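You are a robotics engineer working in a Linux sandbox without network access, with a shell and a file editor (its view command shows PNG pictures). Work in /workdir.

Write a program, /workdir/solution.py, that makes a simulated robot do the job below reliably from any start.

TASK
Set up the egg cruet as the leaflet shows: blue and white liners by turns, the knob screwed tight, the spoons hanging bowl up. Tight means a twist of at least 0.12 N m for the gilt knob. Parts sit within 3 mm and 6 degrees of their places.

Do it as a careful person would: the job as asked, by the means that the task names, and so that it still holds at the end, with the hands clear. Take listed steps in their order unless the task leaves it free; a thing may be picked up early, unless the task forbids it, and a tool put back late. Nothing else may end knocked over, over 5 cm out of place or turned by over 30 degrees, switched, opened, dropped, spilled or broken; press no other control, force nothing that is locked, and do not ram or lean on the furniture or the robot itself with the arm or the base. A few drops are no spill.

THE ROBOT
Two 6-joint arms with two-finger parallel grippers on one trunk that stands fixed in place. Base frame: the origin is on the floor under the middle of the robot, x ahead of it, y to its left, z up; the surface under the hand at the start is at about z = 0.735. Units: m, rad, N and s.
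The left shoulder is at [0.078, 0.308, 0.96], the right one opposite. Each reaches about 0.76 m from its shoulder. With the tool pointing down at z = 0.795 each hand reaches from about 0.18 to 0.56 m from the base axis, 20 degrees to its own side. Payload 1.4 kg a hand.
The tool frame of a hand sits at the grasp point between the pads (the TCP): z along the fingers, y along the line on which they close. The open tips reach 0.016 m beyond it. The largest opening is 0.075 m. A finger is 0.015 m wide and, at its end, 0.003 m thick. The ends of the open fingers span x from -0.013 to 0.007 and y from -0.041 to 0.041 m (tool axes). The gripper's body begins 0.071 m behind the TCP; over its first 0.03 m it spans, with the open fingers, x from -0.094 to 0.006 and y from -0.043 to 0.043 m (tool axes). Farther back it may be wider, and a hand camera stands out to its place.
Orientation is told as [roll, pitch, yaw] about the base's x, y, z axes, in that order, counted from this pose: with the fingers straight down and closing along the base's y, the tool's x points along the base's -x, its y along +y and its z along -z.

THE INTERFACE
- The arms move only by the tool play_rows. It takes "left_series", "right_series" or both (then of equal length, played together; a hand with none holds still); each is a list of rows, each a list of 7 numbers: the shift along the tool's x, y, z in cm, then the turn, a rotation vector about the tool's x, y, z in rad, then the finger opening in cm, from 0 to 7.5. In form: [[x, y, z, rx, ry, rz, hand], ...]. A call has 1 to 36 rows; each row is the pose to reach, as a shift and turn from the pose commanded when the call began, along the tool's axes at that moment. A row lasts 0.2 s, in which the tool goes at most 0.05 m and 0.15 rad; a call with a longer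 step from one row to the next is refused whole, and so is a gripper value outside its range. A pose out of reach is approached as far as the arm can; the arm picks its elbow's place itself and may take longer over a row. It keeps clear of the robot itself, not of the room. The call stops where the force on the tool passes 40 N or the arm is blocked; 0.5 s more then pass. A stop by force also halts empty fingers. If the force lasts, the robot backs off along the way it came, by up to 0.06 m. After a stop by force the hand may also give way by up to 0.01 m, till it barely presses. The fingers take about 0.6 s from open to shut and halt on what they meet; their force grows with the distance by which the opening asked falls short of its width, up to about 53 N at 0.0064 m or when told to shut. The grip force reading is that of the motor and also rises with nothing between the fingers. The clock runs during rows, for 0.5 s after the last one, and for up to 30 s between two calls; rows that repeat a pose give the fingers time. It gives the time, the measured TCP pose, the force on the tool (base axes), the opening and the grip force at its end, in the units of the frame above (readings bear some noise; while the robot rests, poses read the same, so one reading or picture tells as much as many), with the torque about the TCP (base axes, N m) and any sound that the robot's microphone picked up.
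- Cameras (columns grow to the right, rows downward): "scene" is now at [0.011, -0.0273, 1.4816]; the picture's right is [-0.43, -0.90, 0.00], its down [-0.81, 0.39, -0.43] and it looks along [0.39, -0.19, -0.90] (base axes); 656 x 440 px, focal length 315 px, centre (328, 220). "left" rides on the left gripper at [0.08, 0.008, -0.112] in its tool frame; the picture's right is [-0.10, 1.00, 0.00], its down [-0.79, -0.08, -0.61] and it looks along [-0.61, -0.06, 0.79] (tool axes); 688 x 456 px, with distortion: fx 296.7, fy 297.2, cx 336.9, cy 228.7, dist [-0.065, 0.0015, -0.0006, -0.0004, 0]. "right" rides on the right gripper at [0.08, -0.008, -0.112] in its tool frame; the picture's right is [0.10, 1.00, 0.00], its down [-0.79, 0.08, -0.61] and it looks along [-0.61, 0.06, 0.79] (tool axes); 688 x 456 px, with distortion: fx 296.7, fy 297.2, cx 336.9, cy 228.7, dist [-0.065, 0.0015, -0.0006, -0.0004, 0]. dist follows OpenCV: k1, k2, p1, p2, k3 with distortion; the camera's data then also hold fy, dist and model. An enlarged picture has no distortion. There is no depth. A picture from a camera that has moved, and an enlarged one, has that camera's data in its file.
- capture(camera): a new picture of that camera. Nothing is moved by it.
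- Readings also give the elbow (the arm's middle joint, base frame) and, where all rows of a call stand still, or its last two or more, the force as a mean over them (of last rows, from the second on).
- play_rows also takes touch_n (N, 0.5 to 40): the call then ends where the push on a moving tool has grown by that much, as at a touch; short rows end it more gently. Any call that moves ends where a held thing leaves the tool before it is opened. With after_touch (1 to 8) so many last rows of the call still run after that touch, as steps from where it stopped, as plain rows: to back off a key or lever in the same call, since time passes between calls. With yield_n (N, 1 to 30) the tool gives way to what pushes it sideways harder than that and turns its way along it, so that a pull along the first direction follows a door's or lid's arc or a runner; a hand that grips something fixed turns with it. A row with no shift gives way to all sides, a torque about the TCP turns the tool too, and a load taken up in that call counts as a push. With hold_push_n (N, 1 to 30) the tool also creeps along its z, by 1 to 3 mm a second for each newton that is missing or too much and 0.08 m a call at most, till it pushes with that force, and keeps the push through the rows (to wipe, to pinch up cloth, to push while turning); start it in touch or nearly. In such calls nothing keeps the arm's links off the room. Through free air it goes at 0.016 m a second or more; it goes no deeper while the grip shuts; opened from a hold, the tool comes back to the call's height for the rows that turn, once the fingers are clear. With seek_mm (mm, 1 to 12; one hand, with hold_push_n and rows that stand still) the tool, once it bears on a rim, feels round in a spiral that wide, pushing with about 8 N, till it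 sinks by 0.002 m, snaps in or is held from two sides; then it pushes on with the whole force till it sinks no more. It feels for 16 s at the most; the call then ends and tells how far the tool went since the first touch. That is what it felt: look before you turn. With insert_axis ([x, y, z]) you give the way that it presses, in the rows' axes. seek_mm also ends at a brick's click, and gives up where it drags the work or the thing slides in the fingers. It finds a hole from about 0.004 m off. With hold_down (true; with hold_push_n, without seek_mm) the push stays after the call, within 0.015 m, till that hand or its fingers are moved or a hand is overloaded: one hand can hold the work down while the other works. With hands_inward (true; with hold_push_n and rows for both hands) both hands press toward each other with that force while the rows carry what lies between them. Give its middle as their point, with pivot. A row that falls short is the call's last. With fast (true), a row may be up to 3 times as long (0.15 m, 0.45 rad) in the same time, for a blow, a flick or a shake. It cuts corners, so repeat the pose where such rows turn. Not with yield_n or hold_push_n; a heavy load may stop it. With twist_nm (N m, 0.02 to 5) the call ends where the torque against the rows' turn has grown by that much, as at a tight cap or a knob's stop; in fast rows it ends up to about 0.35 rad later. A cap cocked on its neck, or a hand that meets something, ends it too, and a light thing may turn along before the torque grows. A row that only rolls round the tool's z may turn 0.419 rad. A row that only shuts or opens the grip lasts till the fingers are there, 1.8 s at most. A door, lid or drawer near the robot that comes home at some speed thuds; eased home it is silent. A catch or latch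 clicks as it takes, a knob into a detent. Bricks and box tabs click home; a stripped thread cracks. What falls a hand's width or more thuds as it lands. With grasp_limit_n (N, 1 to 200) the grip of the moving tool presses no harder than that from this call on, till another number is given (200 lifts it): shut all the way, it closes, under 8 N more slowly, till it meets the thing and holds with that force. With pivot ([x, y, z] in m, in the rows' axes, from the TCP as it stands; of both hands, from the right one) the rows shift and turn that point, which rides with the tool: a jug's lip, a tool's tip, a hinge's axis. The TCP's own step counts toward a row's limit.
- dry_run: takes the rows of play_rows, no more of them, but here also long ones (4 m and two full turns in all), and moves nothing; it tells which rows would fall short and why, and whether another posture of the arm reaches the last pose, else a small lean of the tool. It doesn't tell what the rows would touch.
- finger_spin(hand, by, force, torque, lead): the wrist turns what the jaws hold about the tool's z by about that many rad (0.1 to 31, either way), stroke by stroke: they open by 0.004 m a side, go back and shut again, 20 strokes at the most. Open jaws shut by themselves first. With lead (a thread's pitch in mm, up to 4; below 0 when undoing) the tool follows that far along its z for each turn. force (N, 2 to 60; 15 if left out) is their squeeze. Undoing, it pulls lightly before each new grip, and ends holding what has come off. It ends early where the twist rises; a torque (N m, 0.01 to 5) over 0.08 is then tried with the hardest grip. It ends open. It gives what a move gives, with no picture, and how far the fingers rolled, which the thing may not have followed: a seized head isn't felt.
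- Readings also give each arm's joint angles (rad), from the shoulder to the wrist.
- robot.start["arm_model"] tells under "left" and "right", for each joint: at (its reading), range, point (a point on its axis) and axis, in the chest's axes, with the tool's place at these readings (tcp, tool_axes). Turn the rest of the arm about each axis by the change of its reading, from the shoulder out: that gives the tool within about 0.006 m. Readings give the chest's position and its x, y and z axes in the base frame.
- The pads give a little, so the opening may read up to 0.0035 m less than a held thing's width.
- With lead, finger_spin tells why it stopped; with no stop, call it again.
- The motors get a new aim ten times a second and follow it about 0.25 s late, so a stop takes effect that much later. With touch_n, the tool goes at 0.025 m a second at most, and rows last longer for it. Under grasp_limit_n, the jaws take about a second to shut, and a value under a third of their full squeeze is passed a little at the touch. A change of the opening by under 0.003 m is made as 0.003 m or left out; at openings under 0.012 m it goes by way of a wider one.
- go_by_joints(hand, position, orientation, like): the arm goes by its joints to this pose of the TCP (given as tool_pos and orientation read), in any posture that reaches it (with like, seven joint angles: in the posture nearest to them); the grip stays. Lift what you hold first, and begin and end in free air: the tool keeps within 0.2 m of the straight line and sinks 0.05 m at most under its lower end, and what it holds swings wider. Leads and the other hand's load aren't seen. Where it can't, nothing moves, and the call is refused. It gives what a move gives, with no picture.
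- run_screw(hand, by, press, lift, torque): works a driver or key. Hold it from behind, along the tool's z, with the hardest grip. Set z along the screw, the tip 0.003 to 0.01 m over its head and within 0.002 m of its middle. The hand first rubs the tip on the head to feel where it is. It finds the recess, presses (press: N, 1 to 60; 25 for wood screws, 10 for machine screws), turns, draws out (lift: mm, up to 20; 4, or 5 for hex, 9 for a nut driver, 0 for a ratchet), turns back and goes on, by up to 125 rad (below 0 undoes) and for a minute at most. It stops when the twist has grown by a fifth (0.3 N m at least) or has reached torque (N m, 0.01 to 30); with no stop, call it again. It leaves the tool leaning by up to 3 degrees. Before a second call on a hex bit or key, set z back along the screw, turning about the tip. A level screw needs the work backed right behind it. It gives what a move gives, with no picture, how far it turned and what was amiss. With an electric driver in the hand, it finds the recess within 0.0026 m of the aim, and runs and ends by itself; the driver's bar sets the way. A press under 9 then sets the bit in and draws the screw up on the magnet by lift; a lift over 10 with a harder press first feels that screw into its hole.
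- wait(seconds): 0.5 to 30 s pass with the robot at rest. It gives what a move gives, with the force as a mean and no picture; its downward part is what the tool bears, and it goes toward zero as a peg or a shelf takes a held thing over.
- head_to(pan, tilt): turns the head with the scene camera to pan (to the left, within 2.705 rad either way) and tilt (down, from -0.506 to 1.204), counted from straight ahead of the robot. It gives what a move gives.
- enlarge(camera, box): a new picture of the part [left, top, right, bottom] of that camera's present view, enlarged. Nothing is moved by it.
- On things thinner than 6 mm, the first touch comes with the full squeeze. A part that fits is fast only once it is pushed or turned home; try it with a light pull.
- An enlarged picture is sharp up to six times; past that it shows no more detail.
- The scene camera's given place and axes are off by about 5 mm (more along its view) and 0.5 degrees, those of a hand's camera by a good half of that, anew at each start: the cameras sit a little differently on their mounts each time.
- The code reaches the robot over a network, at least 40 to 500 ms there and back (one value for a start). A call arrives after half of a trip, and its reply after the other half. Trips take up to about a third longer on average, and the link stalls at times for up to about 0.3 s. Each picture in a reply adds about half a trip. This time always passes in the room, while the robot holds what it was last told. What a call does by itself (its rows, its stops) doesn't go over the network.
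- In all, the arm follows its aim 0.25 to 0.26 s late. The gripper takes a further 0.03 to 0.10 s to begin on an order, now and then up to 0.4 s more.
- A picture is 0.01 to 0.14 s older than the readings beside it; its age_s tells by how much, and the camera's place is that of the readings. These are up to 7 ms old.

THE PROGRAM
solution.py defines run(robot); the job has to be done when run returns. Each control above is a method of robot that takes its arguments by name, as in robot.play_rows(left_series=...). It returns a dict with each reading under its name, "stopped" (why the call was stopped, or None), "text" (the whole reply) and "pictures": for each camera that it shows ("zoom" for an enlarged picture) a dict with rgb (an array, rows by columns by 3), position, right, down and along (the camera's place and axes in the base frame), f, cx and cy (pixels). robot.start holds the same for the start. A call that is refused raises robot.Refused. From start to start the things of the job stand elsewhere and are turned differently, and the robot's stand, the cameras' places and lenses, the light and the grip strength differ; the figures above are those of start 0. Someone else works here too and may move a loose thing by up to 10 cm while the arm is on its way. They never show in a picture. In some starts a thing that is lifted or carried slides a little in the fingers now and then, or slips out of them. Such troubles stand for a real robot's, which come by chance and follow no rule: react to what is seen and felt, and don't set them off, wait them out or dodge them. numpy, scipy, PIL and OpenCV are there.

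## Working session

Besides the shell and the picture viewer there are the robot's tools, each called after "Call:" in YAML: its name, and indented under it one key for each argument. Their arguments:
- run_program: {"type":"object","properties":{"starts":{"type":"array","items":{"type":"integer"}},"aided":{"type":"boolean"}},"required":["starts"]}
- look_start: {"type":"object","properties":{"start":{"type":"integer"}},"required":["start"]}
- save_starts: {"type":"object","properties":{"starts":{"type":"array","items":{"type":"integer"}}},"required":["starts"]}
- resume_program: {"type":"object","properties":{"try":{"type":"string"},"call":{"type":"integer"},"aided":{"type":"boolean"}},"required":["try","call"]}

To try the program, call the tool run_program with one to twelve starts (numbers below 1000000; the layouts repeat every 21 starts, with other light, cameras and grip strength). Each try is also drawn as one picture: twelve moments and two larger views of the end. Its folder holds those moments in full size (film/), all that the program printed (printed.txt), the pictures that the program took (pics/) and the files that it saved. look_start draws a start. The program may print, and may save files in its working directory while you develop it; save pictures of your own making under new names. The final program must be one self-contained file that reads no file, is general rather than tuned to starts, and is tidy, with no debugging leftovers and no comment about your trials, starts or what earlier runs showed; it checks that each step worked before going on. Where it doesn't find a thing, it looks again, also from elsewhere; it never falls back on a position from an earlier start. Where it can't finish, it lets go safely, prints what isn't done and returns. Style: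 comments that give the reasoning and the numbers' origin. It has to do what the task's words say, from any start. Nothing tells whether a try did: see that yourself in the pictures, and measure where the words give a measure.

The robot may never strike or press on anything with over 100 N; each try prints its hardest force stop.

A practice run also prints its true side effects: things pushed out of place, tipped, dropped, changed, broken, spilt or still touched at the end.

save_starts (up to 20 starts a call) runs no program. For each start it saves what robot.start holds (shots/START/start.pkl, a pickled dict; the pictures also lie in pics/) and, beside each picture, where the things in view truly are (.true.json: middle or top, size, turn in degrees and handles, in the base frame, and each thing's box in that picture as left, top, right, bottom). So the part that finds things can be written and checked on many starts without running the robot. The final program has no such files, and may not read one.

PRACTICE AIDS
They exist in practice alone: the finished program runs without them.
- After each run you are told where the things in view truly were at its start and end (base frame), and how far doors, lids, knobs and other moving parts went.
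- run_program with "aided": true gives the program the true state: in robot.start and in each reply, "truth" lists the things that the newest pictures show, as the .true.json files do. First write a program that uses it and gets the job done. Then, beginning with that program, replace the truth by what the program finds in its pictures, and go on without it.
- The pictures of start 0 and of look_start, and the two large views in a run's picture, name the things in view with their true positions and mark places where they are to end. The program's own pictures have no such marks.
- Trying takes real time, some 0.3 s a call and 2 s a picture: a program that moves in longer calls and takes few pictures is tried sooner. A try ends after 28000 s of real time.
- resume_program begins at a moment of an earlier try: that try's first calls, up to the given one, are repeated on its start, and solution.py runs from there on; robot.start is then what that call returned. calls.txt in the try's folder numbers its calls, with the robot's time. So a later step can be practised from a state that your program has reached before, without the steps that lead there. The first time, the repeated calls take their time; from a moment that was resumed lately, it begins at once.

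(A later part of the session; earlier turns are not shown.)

```bash
cd /workdir && cat src/e_arm.py && cat src/z_dev.py
```

```text
# ---------------------------------------------------------------- keeping clear

class Terrain:
    """The heights of all things over a grid. Each counts as solid down to the table, so that
    whatever is clear of it at one height is clear all the way up."""

    CELL, LAYERS = 2 * MM, 14
    CORNER, SIZE = np.array([-0.2, -0.9]), (650, 900)

    def __init__(self, things, floor):
        self.floor = floor
        heights = np.zeros(self.SIZE, np.float32)
        for thing in things:
            points = carry(thing.pose, thing.shape.cloud)
            np.maximum.at(heights.ravel(), self.cells(points), np.float32(points[:, 2]))
        layers = []
        for k in range(self.LAYERS):  # crosses and squares by turns widen it evenly all round
            form = cv2.MORPH_CROSS if k % 2 else cv2.MORPH_RECT
            heights = cv2.dilate(heights, cv2.getStructuringElement(form, (3, 3))) + self.CELL
            layers.append(heights.ravel())
        self.layers = np.stack(layers, 1)

    def cells(self, points):
        index = ((points[..., :2] - self.CORNER) / self.CELL).astype(int)
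        return np.ravel_multi_index((index[..., 0], index[..., 1]), self.SIZE, mode="clip")

    def depth(self, points):
        """How far the points have to rise to be clear of all things."""
        return max(0.0, float(np.max(self.layers[self.cells(points), 0] - points[:, 2])))

    def room(self, poses, cloud):
        """For each pose of the cloud, its least distance from the things (up to 28 mm) and from the
        floor. What lies at or beyond the TCP is meant to come near the floor."""
        points = cloud @ poses[:, :3, :3].transpose(0, 2, 1) + poses[:, None, :3, 3]
        free = (points[..., 2:] > self.layers[self.cells(points)]).all(1).sum(1) * self.CELL
        above = points[..., 2] - self.floor + np.where(cloud[:, 2] > -0.012, 0.012, 0)
        return np.minimum(free, above.min(1))


@cache
def hand_cloud(millimetres):
    """Points on the hand, closer together on the fingers, which pass nearest to things."""
    coarse, fine = (hand_shape(millimetres).surface(spacing) for spacing in (0.016, 0.006))
    return np.vstack([coarse, fine[fine[:, 2] > -0.035]])


def crowding(room):
    """The cost of passing this near to a thing: the hand's place is sure to a few mm only."""
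    return np.exp(-room / (5 * MM))


# ---------------------------------------------------------------- one arm with its hand and camera

class Arm:
    """Moves one hand in the world's frame. The joints' readings are off by constant angles, and the
    camera sits a little askew; both are worked out from sightings of known points."""

    # Expected errors: six joints, the arm's footing (shift and tilt), the camera (shift and turn).
    ERRORS = np.r_[[0.04] * 6, [8 * MM] * 3, [0.005] * 3, [3 * MM] * 3, [0.005] * 3]
    TRAIL = np.array([2.8, 5.5, 2.0, 2.4, 3.3, 3.0]) * 1e-3  # rad: how far friction leaves each joint behind

    def __init__(self, robot, side):
        self.robot, self.side, start = robot, side, robot.start
        self.model = self.chain = Chain(start, side)
        self.lens, self.way = start["pictures"][side], 1 if side == "left" else -1
        self.load, self.load_width = None, 0.0  # the thing in the fingers, posed in the tool frame
        self.read(start)
        self.aim, self.lead, self.opening = self.q, 0.0, min(self.width, 0.075)
        self.told_mount = self.mount = inv(self.model.forward(self.q)[0]) @ camera_of(self.lens)
        self.came_at = 0.0  # the time at the end of its last travel
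        self.errors, self.sightings, self.seen_tcp = np.zeros(len(self.ERRORS)), [], None

    def read(self, reply):
        axes = Rotation.from_euler("xyz", reply[self.side + "_orientation"]).as_matrix()
        self.q = self.model.inverse(pose(reply[self.side + "_tool_pos"], axes @ FINGERS_DOWN))[0][0]
        self.width, self.reply = reply[self.side + "_grip_width"], reply

    @property
    def tool(self):
        return self.chain.forward(self.q)[0]

    @property
    def aimed(self):
        return self.chain.forward(self.aim)[0]

    @property
    def solids(self):
        """What of the hand can hide things from its camera: the fingers."""
        return hand_shape(round(self.width / MM)).at(self.tool)[len(PALM):]

    # ------------------------------------------------------------ seeing and calibrating

    def look(self, points, margin=0.01):
        """An enlargement of the hand camera's picture round the points."""
        seen = carry(inv(self.tool @ self.mount), points)
        slopes, spare = seen[:, :2] / seen[:, 2:], margin / seen[:, 2:]
        slopes = np.clip(np.vstack([slopes - spare, slopes + spare]), -1.2, 1.2)
        slopes *= 1 + self.lens["dist"][0] * np.sum(slopes ** 2, 1, keepdims=True)
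        picture = enlargement(self.robot, self.side, self.lens, slopes)
        self.q = self.model.inverse(camera_of(picture) @ inv(self.told_mount))[0][0]
        return View(picture, self.tool @ self.mount)

    def with_errors(self, errors):
        centre = pose(self.model.points[0])
        footing = centre @ nudged(np.eye(4), errors[6:12]) @ inv(centre)
        return Chain(self.robot.start, self.side, errors[:6], footing), nudged(self.told_mount, errors[12:])

    def calibrate(self, seen=(), true=(), spread=1.0 * MM):
        """Learns that the points which the camera now places at `seen` really lie at `true`."""
        for a, b in zip(seen, true):
            self.sightings.append((self.q, carry(inv(self.tool @ self.mount), a), b, spread))
        q, seen, true, spread = map(np.array, zip(*self.sightings))

        def misses(scaled):
            chain, mount = self.with_errors(scaled * self.ERRORS)
            cameras = chain.forward(q) @ mount
            miss = (cameras[:, :3, :3] @ seen[..., None])[..., 0] + cameras[:, :3, 3] - true
            tcp = [] if self.seen_tcp is None else carry(mount, self.seen_tcp) / (0.1 * MM)
            return np.r_[(miss / spread[:, None]).ravel(), tcp, scaled]

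        self.errors = self.ERRORS * least_squares(misses, self.errors / self.ERRORS, loss="soft_l1",
                                                  f_scale=2, max_nfev=30).x
        self.chain, self.mount = self.with_errors(self.errors)

    # ------------------------------------------------------------ moving

    def rows(self, postures):
        """The postures as the robot takes them: counted from the pose last commanded."""
        poses = inv(self.model.forward(self.aim + self.lead)[0]) @ self.model.forward(postures)
        return np.c_[100 * poses[:, :3, 3], rotvec(poses[:, :3, :3]), np.full(len(poses), 100 * self.opening)].tolist()

    def play(self, postures, step, **options):
        """Plays a path of postures in rows of at most `step` (m), gently at both ends. Each joint is
        led by as much as it trails through friction. Gives the reason of a stop."""
        postures = np.vstack([self.aim, postures])
        path = self.model.forward(postures)
        moves = np.array([difference(b, a) for a, b in zip(path, path[1:])])
        lengths = np.r_[0, np.cumsum(np.maximum(np.linalg.norm(moves[:, :3], axis=1) / step,
                                                np.linalg.norm(moves[:, 3:], axis=1) / 0.11) + 1e-9)]
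        count = int(np.ceil(lengths[-1]))
        marks = np.r_[0.35, np.arange(1, count), count - 0.35, count] * lengths[-1] / count
        rows = np.transpose([np.interp(marks, lengths, joint) for joint in postures.T])
        for part in np.array_split(rows, -(-len(rows) // 36)):
            aim, lead, led = self.aim, self.lead, []
            for q in part:
                kept = np.exp(-np.abs(q - aim) / 0.003)
                aim, lead = q, kept * lead + (1 - kept) * self.TRAIL * np.sign(q - aim)
                led.append(aim + lead)
            self.read(self.robot.play_rows(**{self.side + "_series": self.rows(led)}, **options))
            short = "out of reach" in self.reply["text"]  # as after a stop, the robot then aims at where it is
            self.aim, self.lead = (self.q, 0.0) if self.reply["stopped"] or short else (aim, lead)
            if self.load and self.width < 0.4 * self.load_width:
                name, self.load = self.load.shape.name, None
                raise Trouble(f"the {name} has slipped out of the fingers")
            if short:
                raise Trouble(f"the {self.side} arm has not got as far as it should")
            if self.reply["stopped"]:
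                break
        return self.reply["stopped"]

    def line(self, start, goal):
        """Postures along the straight way from one pose to another, as far as they are in reach."""
        change = difference(goal, start)
        count = int(max(np.linalg.norm(change[:3]) / 0.01, np.linalg.norm(change[3:]) / 0.08)) + 1
        return self.chain.inverse([nudged(start, change * (k + 1) / count) for k in range(count)])[0]

    def glide(self, goal, step=0.012, **options):
        return self.play(self.line(self.aimed, goal), step, **options)

    def sink(self, goal, step=0.008, **options):
        """A short move that makes up for the miss that the hand has now, as from a load's weight."""
        return self.glide(nudged(goal, difference(self.aimed, self.tool)), step, **options)

    def jaws(self, opening, **options):
        self.opening = float(np.clip(opening, 0, 0.075))
        row = [0.0] * 6 + [self.opening * 100]
        self.read(self.robot.play_rows(**{self.side + "_series": [row]}, **options))

    def lower(self, goal):
        """Sinks to the goal or till something bears; gives the height that is left. The arm is soft
        (1 N per mm or less), so missing by a cm presses gently. Its friction may feel like a touch,
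        so one stop does not count."""
        if self.sink(goal, 0.004, touch_n=18):
            self.sink(goal, 0.004, touch_n=18)
        return self.tool[2, 3] - goal[2, 3]

    def rise(self, height, step=0.008):
        """Goes straight up, and makes up for it if a load drags the hand down."""
        goal = shifted(self.tool, height * UP)
        self.glide(goal, step)
        if self.tool[2, 3] < goal[2, 3] - 5 * MM:
            self.sink(goal, step)

    def swing(self, axis, grip, angles, **options):
        """Turns the hand, which has the pose `grip` in the frame `axis`, about that frame's z."""
        offset = difference(self.aimed, self.tool)
        path = [nudged(T, offset) for T in axis @ spun(angles) @ grip]
        return self.play(self.chain.inverse(path)[0], 0.01, **options)

    def route(self, goal, terrain):
        """Postures that go up, across by the joints, and down to the goal, as high as the things in
        between call for."""
        cloud = hand_cloud(round(max(self.width, self.opening) / MM))
        if self.load:
            cloud = np.vstack([cloud, carry(self.load.pose, self.load.shape.cloud[::15])])

        def column(T, rise):  # near the end of reach it bends, and may then come near to things
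            postures = self.line(T, shifted(T, rise * UP))
            poses = self.chain.forward(postures)
            bent = flat(poses[:, :3, 3] - T[:3, 3]) > 3 * MM
            return rise, postures, terrain.room(poses, cloud)[bent].min(initial=1)

        ups, downs = ([column(T, rise) for rise in (0.0, 0.025, 0.055, 0.09, 0.13, 0.18)]
                      for T in (self.aimed, goal))
        lowest, path = np.inf, None
        for (rise, up, up_room), (fall, down, down_room) in product(ups, downs[1:]):
            cost = 3 * (rise + fall)
            if cost < lowest:
                across = np.linspace(up[-1], down[-1], 30)
                rooms = terrain.room(self.chain.forward(across), cloud)
                least = min(rooms.min(), up_room, down_room)
                cost += 5 * crowding(rooms).mean() + 5 * crowding(least)
                if cost < lowest and least > 0:
                    lowest, path = cost, np.vstack([up, across, down[::-1], self.chain.inverse(goal)[0]])
        if path is None:
            raise Trouble(f"the {self.side} hand has no clear way")
        return path

    def travel(self, goal, terrain):
        stop = self.play(self.route(goal, terrain), 0.03)
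        self.came_at = self.reply["time_s"]
        if stop:
            raise Trouble(f"the {self.side} hand was stopped on its way ({stop})")


def enlargement(robot, camera, lens, slopes):
    """The camera's picture enlarged round the given directions, but not past its sharpness."""
    size = np.array(lens["rgb"].shape[1::-1])
    pixels = np.clip(slopes * lens["f"] + [lens["cx"], lens["cy"]], 0, size)
    half = size / 2 * np.clip(np.max(np.ptp(pixels, axis=0) / size), 1 / 6, 1)
    middle = np.clip((pixels.min(0) + pixels.max(0)) / 2, half, size - half)
    corners = [int(round(v)) for v in (*(middle - half), *(middle + half))]
    return robot.enlarge(camera=camera, box=corners)["pictures"]["zoom"]


# ================================================================ development only
import pickle, time, traceback
np.set_printoptions(precision=4, suppress=True, linewidth=170)
_LOG = open('log.txt', 'w'); _REC = []; _STATE = dict(depth=0, n=0, t0=time.time(), job=None)
def log(*a): print('[%3d %5.0f]' % (_STATE['n'], time.time() - _STATE['t0']), *a, file=_LOG, flush=True)
def ptxt(T): return '%s t%.1f y%.0f' % ((T[:3, 3] * 1000).round(1), tilt_of(T) / DEG, yaw_of(T) / DEG)
def dtxt(A, B): d = difference(A, B); return '%s %s' % ((d[:3] * 1000).round(1), (d[3:] / DEG).round(1))
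def _registry():
    out = {}
    for name in ('STAND', 'CUP', 'BLUE_LINER', 'RING', 'KNOB', 'KNOB_HEAD', 'SPOON', 'RACK', 'LEAFLET', 'DECK'):
        for i, (s, _) in enumerate(globals()[name].pieces): out.setdefault(id(s), (name, i))
    for i, (s, _) in enumerate(hand_shape(0).pieces): out[id(s)] = ('hand', i)
    return out
_REG = _registry()
_view_init = View.__init__
def _vi(self, picture, camera): _view_init(self, picture, camera); self.picture = picture
View.__init__ = _vi
_locate_from = locate_from
def locate_from(sights, shape, guesses, window, spread, tries=3):
  m = _locate_from(sights, shape, guesses, window, spread, tries)
  for view, others in sights:
    if view.size[0] < 700 and 'along' in view.picture:
        hand = view.camera[2, 3] < 1.3
        if not hasattr(view, 'jpg'): view.jpg = cv2.imencode('.jpg', view.picture['rgb'], [1, 97, cv2.IMWRITE_JPEG_SAMPLING_FACTOR, cv2.IMWRITE_JPEG_SAMPLING_FACTOR_444])[1]
        _REC.append(dict(n=_STATE['n'], jpg=view.jpg, lens={k: view.picture[k] for k in ('f', 'cx', 'cy')}, camera=view.camera.copy(), name=shape.name, hand=hand,
                         pieces=[(_REG.get(id(s)), T) for s, T in shape.pieces], guesses=np.array(guesses), window=window, spread=spread, tries=tries,
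                         others=[(_REG.get(id(s)), T) for s, T in others], pose=m.pose, score=m.score, tag=_STATE.get('tag')))
        if hand: log('  #%d %s %.2f' % (len(_REC) - 1, shape.name, m.score), dtxt(m.pose, guesses[len(guesses) // 2]))
  return m
def _wrap(cls, name, after=None, before=None):
    f = getattr(cls, name)
    def g(self, *a, **k):
        if before: before(self, *a, **k)
        r = f(self, *a, **k)
        if after: after(self, r, *a, **k)
        return r
    setattr(cls, name, g)
def _moved(tag):
    return lambda s, r, goal, *a, **k: log(' ', tag, s.side[0], 'err', dtxt(s.tool, goal), 'F', s.reply[s.side + '_force'], 'w %.1f' % (s.width * 1000), s.reply['stopped'] or '')
_wrap(Arm, 'sink', _moved('sink')); _wrap(Arm, 'rise', lambda s, r, h, *a: _moved('rise')(s, r, s.aimed)); _wrap(Arm, 'travel', _moved('travel'))
_LAG = []
_wrap(Arm, 'play', lambda s, r, *a, **k: _LAG.append((_STATE['n'], s.side, s.aim, s.lead, s.q, r, s.reply[s.side + '_force'], s.load is not None)))
_wrap(Arm, 'jaws', lambda s, r, *a, **k: log('  jaws', 'w %.1f' % (s.width * 1000), 'f', s.reply[s.side + '_grasp_force'], 'F', s.reply[s.side + '_force']))
_wrap(Job, 'calibrate', lambda s, r, arm: log('CAL', arm.side, (arm.errors[:6] / DEG).round(1), (arm.errors[6:9] * 1000).round(1), (arm.errors[12:15] * 1000).round(1)))
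def _plan(s, p, *a, **k):
    _STATE['tag'] = 'take'
    log('TAKE', p.thing.shape.name, p.arm.side, 'cost %.2f' % p.cost, ptxt(p.thing.pose), 'turn %.0f' % (yaw_of(p.grip @ pose(rotation=FINGERS_DOWN)) / DEG),
        'pitch %.0f' % (np.arccos(np.clip(-p.grip[2, 2], -1, 1)) / DEG), '->', ptxt(p.place.pose), 'seat' if p.place.seat else 'RELAY')
_wrap(Job, 'take', before=_plan)
_wrap(Job, 'seat', None, lambda s, *a: _STATE.update(tag='seat'))
_wrap(Job, 'put_down', None, lambda s, *a: log('NOTE put down'))
_wrap(Arm, 'lower', lambda s, r, *a, **k: log('LEFT %.1f' % (r * 1000)))
def _load_before(s, arm, *a): _STATE['held'] = arm.tool @ arm.load.pose
_wrap(Job, 'sight_load', lambda s, r, arm, *a: log('  HELD', dtxt(arm.tool @ arm.load.pose, _STATE['held']), 'firm %.2f' % _STATE['firm']), _load_before)
def _lined(s, tool, arm, helper, place, goal, aside): log('  LINED', dtxt(arm.tool @ arm.load.pose, tool @ arm.load.pose), 'target', dtxt(tool @ arm.load.pose, goal))
_wrap(Job, 'line_up', _lined)
_wrap(Job, 'insert', lambda s, r, *a: r or log('NOTE missed'))
def _entered(s, r, seat, T):
    ref = s.pose_on(seat) @ pose(mouth(seat.shape)); log('ENTER' if _STATE['tag'] != 'screw' else '  knob', seat.shape.name, 'ok' if r else 'OFF', dtxt(inv(ref) @ T @ pose(mouth(seat.shape)), np.eye(4)), 'firm %.2f' % _STATE['firm'], 'play %.1f' % (s.play / DEG))
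_wrap(Scene, 'enter', _entered)
_wrap(Scene, 'turn_ring', lambda s, r, T: log('  play %.1f' % (s.play / DEG)))
_wrap(Arm, 'swing', lambda s, r, axis, grip, angles, **k: log('  swing %.0f' % (yaw_of(inv(axis) @ s.tool @ inv(grip)) / DEG), 'F', s.reply[s.side + '_force'], 'T', s.reply[s.side + '_torque'], (r or '')[:18]))
_wrap(Planner, 'stroke', lambda s, r, *a: (_STATE.update(tag='screw'), log('STROKE', r[0].side, 'pitch %.0f sweep %.0f' % (np.arccos(-r[1][2, 2]) / DEG, r[2] / DEG))))
_wrap(Job, 'grip_knob', lambda s, r, arm, knob, grip: log('  knob z %.1f' % (1000 * (knob.pose[2, 3] - s.scene.stand.pose[2, 3]))))
_wrap(Job, 'tighten', lambda s, r: log('NOTE tight z %.1f' % (1000 * (s.scene.seated(KNOB)[0].pose[2, 3] - s.scene.stand.pose[2, 3]))))
_across = fit_across
def fit_across(first, second, shape, T, spread):
    m = _across(first, second, shape, T, spread); v = second[0]
    _REC.append(dict(n=_STATE['n'], jpg=cv2.imencode('.jpg', v.picture['rgb'], [1, 97, cv2.IMWRITE_JPEG_SAMPLING_FACTOR, cv2.IMWRITE_JPEG_SAMPLING_FACTOR_444])[1], lens={k: v.picture[k] for k in ('f', 'cx', 'cy')}, camera=v.camera.copy(), name=shape.name, hand=True,
                     pieces=[(_REG.get(id(s)), P) for s, P in shape.pieces], guesses=np.array([T]), others=[(_REG.get(id(s)), P) for s, P in second[1]], pose=m.pose, score=m.score, tag='across', spread=spread))
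    log('  #%d ACROSS %.2f' % (len(_REC) - 1, m.score), dtxt(m.pose, T)); return m
_wrap(Job, 'inspect', lambda s, r, knob: log('NOTE inspected', knob.shape.name, ptxt(knob.pose)), lambda s, knob: log('TAKE inspect left cost 0 x turn 0 pitch 0'))
_wrap(Job, 'look_round', lambda s, r: log('NOTE looked round, missing', {k.name: v for k, v in s.scene.missing().items()}, 'loose', '; '.join(t.shape.name + ptxt(t.pose) for t in s.scene.loose(*KIT) if t not in _STATE['known'])), lambda s: log('TAKE look left cost 0 x turn 0 pitch 0'))
def _tiles(s, r):
    for x, y in product((-0.14, 0.02, 0.2), (-0.36, -0.12, 0.12, 0.36)): s.enlarged(s.middle + np.array(box((x - 0.07, x + 0.07), (y - 0.1, y + 0.1), (0,))))
    log('LAST')
_wrap(Scene, 'find_fixtures', _tiles)
_wrap(Job, 'sight_ring', lambda s, r, arm, drift, others: log('  ringyaw', arm.side, '%.1f' % (wrap(yaw_of(inv(drift @ s.scene.stand.pose) @ r), 60 * DEG) / DEG)))
_wrap(Job, 'call_helper', lambda s, r, arm, depth: log('  HELPER', r and 'across %.2f far %.2f' % (abs(unit((r.tool @ r.mount - arm.tool @ arm.load.pose)[:3, 3]) @ arm.tool[:3, 1]), np.linalg.norm((r.tool @ r.mount - arm.tool @ arm.load.pose)[:3, 3]))) or r or log('NOTE no helper'))
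_fit = fit
def fit(sights, shape, T, reach, expected, spread):
    m = _fit(sights, shape, T, reach, expected, spread)
    if reach == 2 * MM: _STATE['firm'] = m.score
    return m
_print = print
def print(*a, **k):
    _print(*a, **k)
    if 'file' not in k: log('NOTE', *a)
def _surveyed(s, r):
    log('  stand', ptxt(s.stand.pose)); old = _STATE.get('known', []); _STATE['known'] = list(s.things)
    log('SURVEY missing', {k.name: v for k, v in s.missing().items()}, 'new', '; '.join(t.shape.name + ptxt(t.pose) for t in s.loose(*KIT) if t not in old and (old or t.shape is KNOB or tilt_of(t.pose) > 0.1)))
_wrap(Scene, 'survey', _surveyed)
class _Robot:
    def __init__(s, r): s.r = r; s.start = r.start; s.Refused = r.Refused
    def __getattr__(s, name):
        def f(**k):
            r = getattr(s.r, name)(**k); _STATE['n'] += name != 'dry_run'; _STATE['reply'] = r
            if name == 'wait': log('NOTE wait', r['left_torque'][2], r['right_torque'][2])
            if r.get('truth'): _STATE['truth'] = r['truth']
            extra = [l for l in r['text'].split('\n') if any(w in l.lower() for w in ('sound', 'heard', 'short', 'slip', 'left the', 'touch', 'stop', 'sank', 'felt'))]
            if extra: log('   TEXT', name, extra)
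            return r
        return f
_run = run
def run(robot):
    try: (globals().get('experiment') or _run)(_Robot(robot))
    except Exception: log(traceback.format_exc()); print(traceback.format_exc()[-300:])
    finally: log('END'); pickle.dump(_REC, open('rec.pkl', 'wb')); pickle.dump(_LAG, open('lag.pkl', 'wb'))
```

```bash
cd /workdir && for s in 8 6 1; do echo == $s; grep -n -E "X [0-9]+ aside|Trying|rouble|sank|felt|seek" runs/027_start$s/log.txt | cut -c1-420 | head -30; cat runs/027_start$s/printed.txt | head -20; done
```

```text
== 8
194:[168   258]    TEXT play_rows ['the right tool went since the first touch: [0.0016, 0.0033, -0.0043]', 'stopped in row 2 (right hand): it sank and bears again, or is held from two sides; the commanded pose is now the measured one']
218:[168   258] X 0 aside 0 0 lined [-0.2 -0.4  9.1] > [3.3 1.  6.4] F3 > [ 5.2 -0.8  5.9] F6 > [6.  0.7 6. ] F7 SEEK [15.   0.1  4.7]
230:[175   267] NOTE Trying again: the knob has turned in the fingers.
258:    return self.seat(arm, self.planner.places(seats)) if self.troubles < 2 else self.put_down(arm)
265:[185   283] NOTE seats)) if self.troubles < 2 else self.put_down(arm)
Trying again: the knob has turned in the fingers.
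seats)) if self.troubles < 2 else self.put_down(arm)
           ~~~~~~~~~^^^^^^^^^^^^^^^^^^^^^^^^^^^^^^^^^
  File "solution.py", line 2158, in seat
    above = shifted(goal, (place.entry + 0.018) * UP)
                           ^^^^^^^^^^^
AttributeError: 'NoneType' object has no attribute 'entry'

== 6
110:[121   148] NOTE Trying again: the fingers met something on their way down to the knob.
156:[154   199]    TEXT play_rows ['the right tool went since the first touch: [-0.0028, -0.0015, -0.0061]', 'stopped in row 2 (right hand): it sank and bears again, or is held from two sides; the commanded pose is now the measured one']
180:[154   199] X 0 aside 0 0 lined [-0.6  0.3 11.6] > [ 3.5 -0.6  5.8] F6 > [5.2 0.2 5.8] F4 > [5.6 0.3 5.3] F6 SEEK [5.3 1.2 0.6]
207:[170   218] X 1 aside -1 0 lined [-0.8  0.1  9.6] > [ 0.7  1.  -0.2] F2
224:[181   238] NOTE Trying again: the left hand can't make out the stand.
236:[214   321] NOTE Trying again: the knob has slipped out of the fingers.
1655:[596  1007] NOTE Trying again: no knob is to be seen.
1768:[648  1176] NOTE Trying again: no knob is to be seen.
1880:[700  1351] NOTE Trying again: no knob is to be seen.
1988:[751  1524] NOTE Trying again: no knob is to be seen.
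2110:[807  1716] NOTE Trying again: no knob is to be seen.
2223:[861  1909] NOTE Trying again: no knob is to be seen.
2341:[916  2123] NOTE Trying again: no knob is to be seen.
2467:    plan = self.planner.next_move(seats, 0.3 * max(self.troubles - 1, 0))
2474:    plan = self.planner.next_move(seats, 0.3 * max(self.troubles - 1, 0))
Trying again: the fingers met something on their way down to the knob.
Trying again: the left hand can't make out the stand.
Trying again: the knob has slipped out of the fingers.
Trying again: no knob is to be seen.
Trying again: no knob is to be seen.
Trying again: no knob is to be seen.
Trying again: no knob is to be seen.
Trying again: no knob is to be seen.
Trying again: no knob is to be seen.
Trying again: no knob is to be seen.
   ~~~~~~~~~~~~~~~~^^^^^^^
  File "solution.py", line 1895, in move_a_part
    plan = self.planner.next_move(seats, 0.3 * max(self.troubles - 1, 0))
  File "solution.py", line 1504, in next_move
    raise NotFound(f"no {seats[0].shape.name} is to be seen")
<run_path>.NotFound: no knob is to be seen

== 1
193:[180   266]    TEXT play_rows ['the left tool went since the first touch: [-0.0003, 0.0001, -0.0054]', 'stopped in row 2 (left hand): it sank and bears again, or is held from two sides; the commanded pose is now the measured one']
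217:[180   266] X 0 aside 0 0 lined [-0.1  0.7 10.3] > [0.8 0.8 3.9] F0 > [ 3.8 -0.7  3.9] F2 > [3.7 0.8 3.6] F4 SEEK [ 5.9 -0.6 -0.1]
239:[193   284] NOTE Trying again: the knob has turned in the fingers.
260:[210   313] NOTE Trying again: the knob has turned in the fingers.
315:[244   368] NOTE Trying again: the knob is not where it was.
393:[289   435]    TEXT play_rows ['the left tool went since the first touch: [-0.0023, 0.0014, -0.0068]', 'stopped in row 2 (left hand): it sank and bears again, or is held from two sides; the commanded pose is now the measured one']
417:[289   435] X 0 aside 0 0 lined [1.  1.5 9.9] > [ 2.1 -0.5  4. ] F2 > [2.3 0.7 3.9] F4 > [ 3.1 -0.3  4. ] F4 SEEK [ 1.9  0.6 -1.3]
445:[306   461] X 1 aside -1 0 lined [-0.5 -1.6  9.9] > [-0.8 -1.3 -0.6] F-1
474:[323   485] X 2 aside -2 0 lined [-2.   0.3 10.1] > [-0.3 -0.2  3.1] F3 > [0.  0.3 2.8] F4
502:[340   506] X 3 aside -3 0 lined [-1.8  0.2 10.5] > [-2.4  0.3 -0.5] F1
558:[360   554] X 4 aside 1 0 lined [ 2.   0.2 10.4] > [5.4 1.4 5.7] F1 > [5.5 1.5 5.5] F3 > [ 6.1 -0.2  4.9] F3 SEEK [13.5 -0.1  3.5]
572:[369   575] NOTE Trying again: the left hand can't make out the stand.
586:[383   615] NOTE Trying again: the left hand can't make out the ring.
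652:[438   741] NOTE Trying again: the left hand can't make out the stand.
664:[450   766] NOTE Trying again: the left hand can't make out the stand.
727:[494   844] NOTE Trying again: the left hand can't make out the stand.
739:[506   868] NOTE Trying again: the left hand can't make out the stand.
802:[550   944] NOTE Trying again: the left hand can't make out the stand.
814:[562   966] NOTE Trying again: the left hand can't make out the stand.
877:[605  1045] NOTE Trying again: the left hand can't make out the stand.
889:[617  1070] NOTE Trying again: the left hand can't make out the stand.
952:[660  1143] NOTE Trying again: the left hand can't make out the stand.
966:    raise Trouble("it does not get any further")
967:<run_path>.Trouble: it does not get any further
973:    raise Trouble("it does not get any further")
974:<run_path>.Trouble: it does not get any further
Trying again: the knob has turned in the fingers.
Trying again: the knob has turned in the fingers.
Trying again: the knob is not where it was.
Trying again: the left hand can't make out the stand.
Trying again: the left hand can't make out the ring.
Trying again: the left hand can't make out the stand.
Trying again: the left hand can't make out the stand.
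Trying again: the left hand can't make out the stand.
Trying again: the left hand can't make out the stand.
Trying again: the left hand can't make out the stand.
Trying again: the left hand can't make out the stand.
Trying again: the left hand can't make out the stand.
Trying again: the left hand can't make out the stand.
Trying again: the left hand can't make out the stand.
^^^^^^^^^^^^^^^^^^^^^^^^^^^^^^^^^^^^^^^^^^^^^^^^^^^^^^^^^^^^^^^^^^^^^^^^^^^^^^^^^^^^
                 lambda: self.tight)
                 ^^^^^^^^^^^^^^^^^^^
  File "solution.py", line 1997, in persist
    raise Trouble("it does not get any further")
<run_path>.Trouble: it does not get any further
```

```bash
cd /workdir && sed -n 95,240p runs/027_start6/log.txt | cut -c1-230 | grep -v -E "^\s*$" | head -150
```

```text
[112   138]   #76 knob 0.52 [ 0.1  5.8 -2.9] [-0.  0. -0.]
[112   138]   #77 knob 0.42 [ 3.2  3.2 -2.7] [ 0. -0. -0.]
[112   138]   #78 knob 0.59 [-2.6 -1.3  4.2] [ 0. -0. -0.]
[112   138]   #79 knob 0.77 [-1.6 -2.9  2.5] [-0.  0.  0.]
[112   138]   #80 knob 0.57 [-1.3 -1.4  1.4] [-0. -0. -0.]
[112   138] NOTE inspected knob [ 433.1 -356.2  761.6] t92.7 y-164
[113   140]   travel r err [ 0.2 -1.1  1.2] [-0.2 -0.1 -0.1] F [0.5, -2.6, 2.2] w 75.1 
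[117   143]   stand [371.1 -49.4 758.7] t0.0 y0
[117   143] SURVEY missing {} new 
[117   143] TAKE knob right cost 1.38 [ 433.1 -356.2  761.6] t92.7 y-164 turn -15 pitch 65 -> [371.1 -49.4 855.7] t0.0 y0 seat
[118   145]   travel r err [11.3  2.1 -7.8] [ 0.2 -3.4  0.3] F [-5.6, -0.9, 0.4] w 54.8 
[119   146]   #82 knob 0.79 [2.6 1.5 0.6] [ 0.5 -2.  -1.8]
[120   147]   sink r err [-2.1 -1.1 -2.6] [-0.1  0.8 -0. ] F [-7.9, -1.4, 0.4] w 54.8 
[121   148]   sink r err [-9.2  0.4  6.2] [ 0.2  2.7 -0.2] F [-1.6, -0.1, -0.2] w 54.8 
[121   148] LEFT 6.2
[121   148] NOTE Trying again: the fingers met something on their way down to the knob.
[122   148]   jaws w 69.0 f 0.0 F [-2.1, -0.2, 0.2]
[124   149]   sink r err [10.6  0.1 -9.7] [ 0.4 -3.6 -0.3] F [-8.1, 0.3, -1.5] w 69.0 
[124   149]   rise r err [ 25.    1.  -17.8] [ 0.4 -7.5 -0.3] F [-8.1, 0.3, -1.5] w 69.0 
[125   151]   travel r err [ 1.5 -0.   1. ] [-0.3  0.2  0.2] F [1.4, -0.1, 0.2] w 69.0 
[129   155]   stand [371.1 -49.4 758.7] t0.0 y0
[129   155] SURVEY missing {} new 
[129   155] TAKE knob right cost 1.38 [ 433.1 -356.2  761.6] t92.7 y-164 turn -15 pitch 65 -> [371.1 -49.4 855.7] t0.0 y0 seat
[130   158]   travel r err [12.7  1.2 -8.3] [ 0.1 -3.6  0.3] F [0.8, -0.4, -0.1] w 55.7 
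[131   158]   #84 knob 0.77 [2.4 0.6 3.3] [-0.2  0.5 -2. ]
[132   159]   sink r err [ 16.8   0.2 -15.2] [ 0.2 -5.3 -0.1] F [-0.2, 0.5, -1.7] w 55.7 
[133   161]   sink r err [12.6  0.7 -3.4] [ 0.1 -4.2 -0.1] F [-0.8, -0.6, 0.6] w 55.7 
[133   161] LEFT -3.4
[134   163]   jaws w 26.7 f 27.2 F [7.6, 1.3, 0.5]
[136   165]   sink r err [ 1.4  1.  -4.1] [-0.3 -0.9  0.3] F [0.3, 0.2, -2.3] w 26.7 
[136   165]   rise r err [ 13.9   1.6 -11.8] [ 0.3 -4.4 -0.1] F [0.3, 0.2, -2.3] w 26.7 
[137   169]   travel r err [-3.2 -0.3 -4.8] [-0.4  1.   0.3] F [0.7, -0.2, 1.2] w 26.7 
[138   172]   travel l err [ 0.3 -1.5 -0.7] [0.  0.2 0.3] F [0.2, 0.3, 0.9] w 75.1 
[138   172]   HELPER across 0.94 far 0.28
[139   173]   #85 stand 0.65 [ 4.2  1.1 -0.9] [ 0.1 -0.4  0.2]
[140   174]   #86 ring 0.60 [0.1 0.1 0. ] [ 0.  -0.1  0. ]
[140   175]   ringyaw right -0.1
[141   176]   #87 stand 0.75 [-0.  -0.3 -0. ] [-0.   0.1 -0.1]
[142   177]   #88 ring 0.63 [ 0.2 -0.1  0.1] [-0.1 -0.1  0. ]
[142   177]   ringyaw left 0.0
[143   179]   #89 knob 0.68 [6.1 6.1 1.5] [ 5.7 -5.6 -0.2]
[143   179]   #90 ACROSS 0.38 [1.7 2.  0.5] [ 0.7 -0.2 -0. ]
[143   179]   HELD [3.7 4.  1.3] [ 1.7 -0.4 -0. ] firm 0.66
[144   180]   sink r err [-0.6 -1.  -0.2] [-0.1  0.  -0.5] F [-0.3, -0.1, 0.9] w 26.7 
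[145   182]   #91 stand 0.67 [ 5.6 -0.5 -0.5] [ 0.1 -0.4 -0.4]
[146   183]   #92 ring 0.62 [-0.3  0.3 -0.1] [ 0.1 -0.   0. ]
[146   183]   ringyaw right 0.2
[147   184]   #93 stand 0.77 [-0.  -0.2  0. ] [-0.   0.1 -0.1]
[148   185]   #94 ring 0.65 [ 0.2 -0.1  0.1] [-0.1 -0.2  0. ]
[148   186]   ringyaw left 0.1
[149   187]   #95 knob 0.63 [0.7 0.3 0.1] [ 1.5 -1.1 -0.2]
[149   188]   #96 ACROSS 0.41 [-0.2 -0.1 -0.1] [-0.4  0.6 -0.1]
[149   188]   HELD [ 0.2 -0.3 -0.1] [-0.1 -0.1  0. ] firm 0.71
[150   189]   sink r err [-0.6 -0.2  0.6] [-0.1  0.   0.1] F [-1.3, -0.5, 0.9] w 26.7 
[150   189]   LINED [-0.6 -0.2 11.6] [-0.1  0.   0.1] target [ 4.9 -0.6 -0.5] [ 0.1 -0.4 -0.4]
[151   191]   sink r err [2.1 1.5 7.1] [ 0.9 -1.1  0.2] F [-3.7, -1.2, 5.8] w 26.7 
[151   191] LEFT 7.1
[152   192]   sink r err [2.5 3.  7. ] [ 1.3 -1.3  0.2] F [-3.2, -1.5, 4.5] w 26.7 
[152   192] LEFT 7.0
[153   194]   sink r err [2.9 3.6 6.6] [ 1.  -0.9  0.2] F [-4.5, -2.9, 5.5] w 26.7 
[153   194] LEFT 6.6
[154   199]    TEXT play_rows ['the right tool went since the first touch: [-0.0028, -0.0015, -0.0061]', 'stopped in row 2 (right hand): it sank and bears again, or is held from two sides; the commanded pose is now the measured on
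[154   199] time_s: 224.0
left_tool_pos: [0.2658, 0.0301, 0.952]
left_orientation: [0.012, -0.722, -0.815]
left_force: [-0.2, 0.6, -0.5]
left_mean force: [0.0, 0.2, 0.46]
left_torque: [0.0, 0.0, 0.02]
left_grip_width: 0.0751
left_grasp_force: 0.0
left_joint angles: [0.956, -0.194, 0.0, 2.236, 0.384, 1.676, 0.106]
left_elbow: [0.042, 0.325, 1.2188]
right_tool_pos: [0.3556, -0.0488, 0.9188]
right_orientation: [-0.019, -1.321, 0.796]
right_force: [-1.4, -2.0, 1.8]
right_mean force: [-3.55, -2.56, 6.98]
right_torque: [-0.08, 0.09, 0.08]
right_grip_width: 0.0267
right_grasp_force: 27.7
right_joint angles: [0.661, -0.012, 0.0, 2.759, -0.925, 1.461, -0.033]
right_elbow: [0.073, -0.2898, 1.224]
right joints allow a turn about the tool's z of: [2.094, -1.92]
the right tool went since the first touch: [-0.0028, -0.0015, -0.0061]
chest position: [-0.0, -0.0, 0.96]
chest axes: [[1.0, 0.0, 0.0001], [0.0, 1.0, 0.
[154   199] X 0 aside 0 0 lined [-0.6  0.3 11.6] > [ 3.5 -0.6  5.8] F6 > [5.2 0.2 5.8] F4 > [5.6 0.3 5.3] F6 SEEK [5.3 1.2 0.6]
[156   201]   sink r err [0.8 1.3 1.5] [ 0.1 -0.2  0. ] F [-0.4, -1.5, 2.5] w 26.7 
[156   201]   rise r err [-2.  -1.7 -5.1] [-0.7  0.8 -0.1] F [-0.4, -1.5, 2.5] w 26.7 
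[157   202]   #97 stand 0.70 [ 4.4  0.9 -0.9] [ 0.1 -0.5  0.3]
[158   203]   #98 ring 0.60 [-0.  -0.4 -0. ] [ 0.2 -0.   0. ]
[158   203]   ringyaw right -0.4
[159   204]   #99 stand 0.75 [0.4 0.1 0. ] [ 0.  -0.1  0.1]
[160   205]   #100 ring 0.63 [-0.1 -0.1  0.2] [-0.2  0.   0. ]
[160   205]   ringyaw left 0.1
[161   206]   #101 knob 0.72 [0.2 1.7 0.5] [ 2.9 -2.2  0. ]
[161   207]   #102 ACROSS 0.36 [-3.9 -4.6 -0.1] [-8.5  6.9  0.1]
[161   207]   HELD [-4.3 -3.7  0.3] [-7.3  6.9 -0.1] firm 0.74
[162   208]   sink r err [-1.3 -0.7 -2.6] [-0.7  0.9  0. ] F [-0.2, 0.0, 0.0] w 26.7 
[163   209]   #103 stand 0.54 [ 4.3 -0.1 -1.5] [ 0.1 -0.3 -0. ]
[164   210]   #104 ring 0.52 [ 0.2  0.2 -0. ] [ 0. -0.  0.]
[164   210]   ringyaw right 0.6
[165   212]   #105 stand 0.77 [ 0.6 -0.  -0.1] [ 0.  -0.1  0.1]
[166   212]   #106 ring 0.66 [-0.4  0.3  0.4] [-0.1  0.1  0. ]
[166   213]   ringyaw left 0.2
[167   214]   #107 knob 0.75 [1.6 1.6 0.2] [ 4.1 -3.1 -0.1]
[167   215]   #108 ACROSS 0.35 [-1.  -1.1 -0.2] [-1.4  1.4 -0. ]
[167   215]   HELD [-0.  -0.4  0.1] [ 0.   0.2 -0. ] firm 0.79
[168   216]   sink r err [-1.  -0.7  0.7] [ 0.3  0.1 -0.2] F [-0.7, 0.0, -0.3] w 26.7 
[169   216]   sink r err [-0.2  0.1 -0.5] [ 0.1 -0.4  0.2] F [-0.9, -0.2, -0.3] w 26.7 
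[169   216]   LINED [0.1 0.2 9.6] [ 0.1 -0.4  0.2] target [ 3.1 -1.1 -1.5] [ 0.1 -0.3 -0. ]
[170   218]   sink r err [0.3 1.9 1.2] [ 0.  -0.   0.1] F [-1.6, -1.4, 1.8] w 26.7 
[170   218] LEFT 1.2
[170   218] X 1 aside -1 0 lined [-0.8  0.1  9.6] > [ 0.7  1.  -0.2] F2
[172   222]   sink r err [ -6.6  -5.4 -21.1] [-3.   3.3  0.1] F [0.8, 0.7, -5.5] w 26.7 
[172   222]   rise r err [-13.9 -10.  -42.6] [-6.1  6.8  0.1] F [0.8, 0.7, -5.5] w 26.7 
[173   223]   #109 stand 0.53 [-3.7 -5.2  0.5] [ 0.1 -0.8  0.9]
[174   224]   #110 ring 0.50 [ 0.7  0.3 -0.1] [-0.  -0.1 -0. ]
[174   225]   ringyaw right -6.6
[175   226]   #111 stand 0.78 [-8.6 -4.6 -0. ] [-0.1 -0.   3. ]
[176   227]   #112 ring 0.70 [-0.4  0.5  0.4] [ 0. -0.  0.]
[176   228]   ringyaw left 0.3
[177   229]   #113 knob 0.74 [1.8 1.7 1.4] [-4.   2.5  0.3]
[177   230]   #114 ACROSS 0.33 [ 0.3  0.4 -0.3] [ 1.6 -1.6 -0. ]
[177   230]   HELD [ 1.3  1.1 -0.3] [ 2.1 -2.3 -0. ] firm 0.77
[178   234]   sink r err [ -5.2  -3.6 -12.8] [-1.7  2.7  0.1] F [2.6, 3.9, -8.9] w 26.7 
[179   235]   #115 stand 0.52 [-6.8 -8.1  1.3] [ 0.4 -1.1  2. ]
[180   236]   #116 ring 0.53 [-2.5 -1.2 -0. ] [-0.4  0.  -0. ]
[180   236]   ringyaw right 5.4
[181   238]   #117 stand 0.21 [-8.1 -7.6  1.5] [ 0.2 -0.1 -1.7]
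[181   238] NOTE Trying again: the left hand can't make out the stand.
[182   239]   jaws w 75.1 f 0.1 F [-0.6, -0.4, 0.2]
[183   241]   rise l err [-0.  -1.1  0.8] [-0.2 -0.2 -0. ] F [0.2, -0.2, -1.8] w 75.1 
[184   248]   travel l err [-0.5  0.9  0.5] [-0.2 -0.  -0.2] F [0.0, -2.1, -0.5] w 75.1 
[186   253]   sink r err [-10.8  -8.1 -26. ] [-3.8  4.3  0.2] F [0.6, 2.6, -8.0] w 26.7 
[186   253]   rise r err [-22.1 -15.4 -52.6] [-7.5  8.8  0.3] F [0.6, 2.6, -8.0] w 26.7 
[187   263]    TEXT play_rows ['heard: thud, thud, thud']
[187   263]   travel r err [ -1.2  -5.3 -17.8] [0.8 1.  0. ] F [0.0, -0.9, -12.4] w 26.4 
[213   313]   stand [371.1 -49.4 758.7] t0.0 y0
[213   313] SURVEY missing {'cup': 1, 'blue liner': 1, 'white liner': 2} new cup[ 526.5 -357.8  741.4] t0.2 y0
[213   313] NOTE put down
[214   321]    TEXT play_rows ['stopped in row 20 (right hand): the held thing left the tool; the commanded pose is now the measured one']
[214   321] NOTE Trying again: the knob has slipped out of the fingers.
[215   322]   jaws w 14.8 f 0.1 F [1.9, -0.9, 3.1]
[217   324]   sink r err [-1.3 -0.6  0.8] [0.  0.3 0.2] F [-2.0, -1.4, 0.4] w 14.8 
[217   324]   rise r err [  2.8   9.6 -12. ] [ 2.8 -2.3 -2. ] F [-2.0, -1.4, 0.4] w 14.8 
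[218   326]   travel r err [ -4.3  15.1 -30.5] [ 2.5 -2.4 -2. ] F [0.2, -1.1, 1.4] w 14.8 
```

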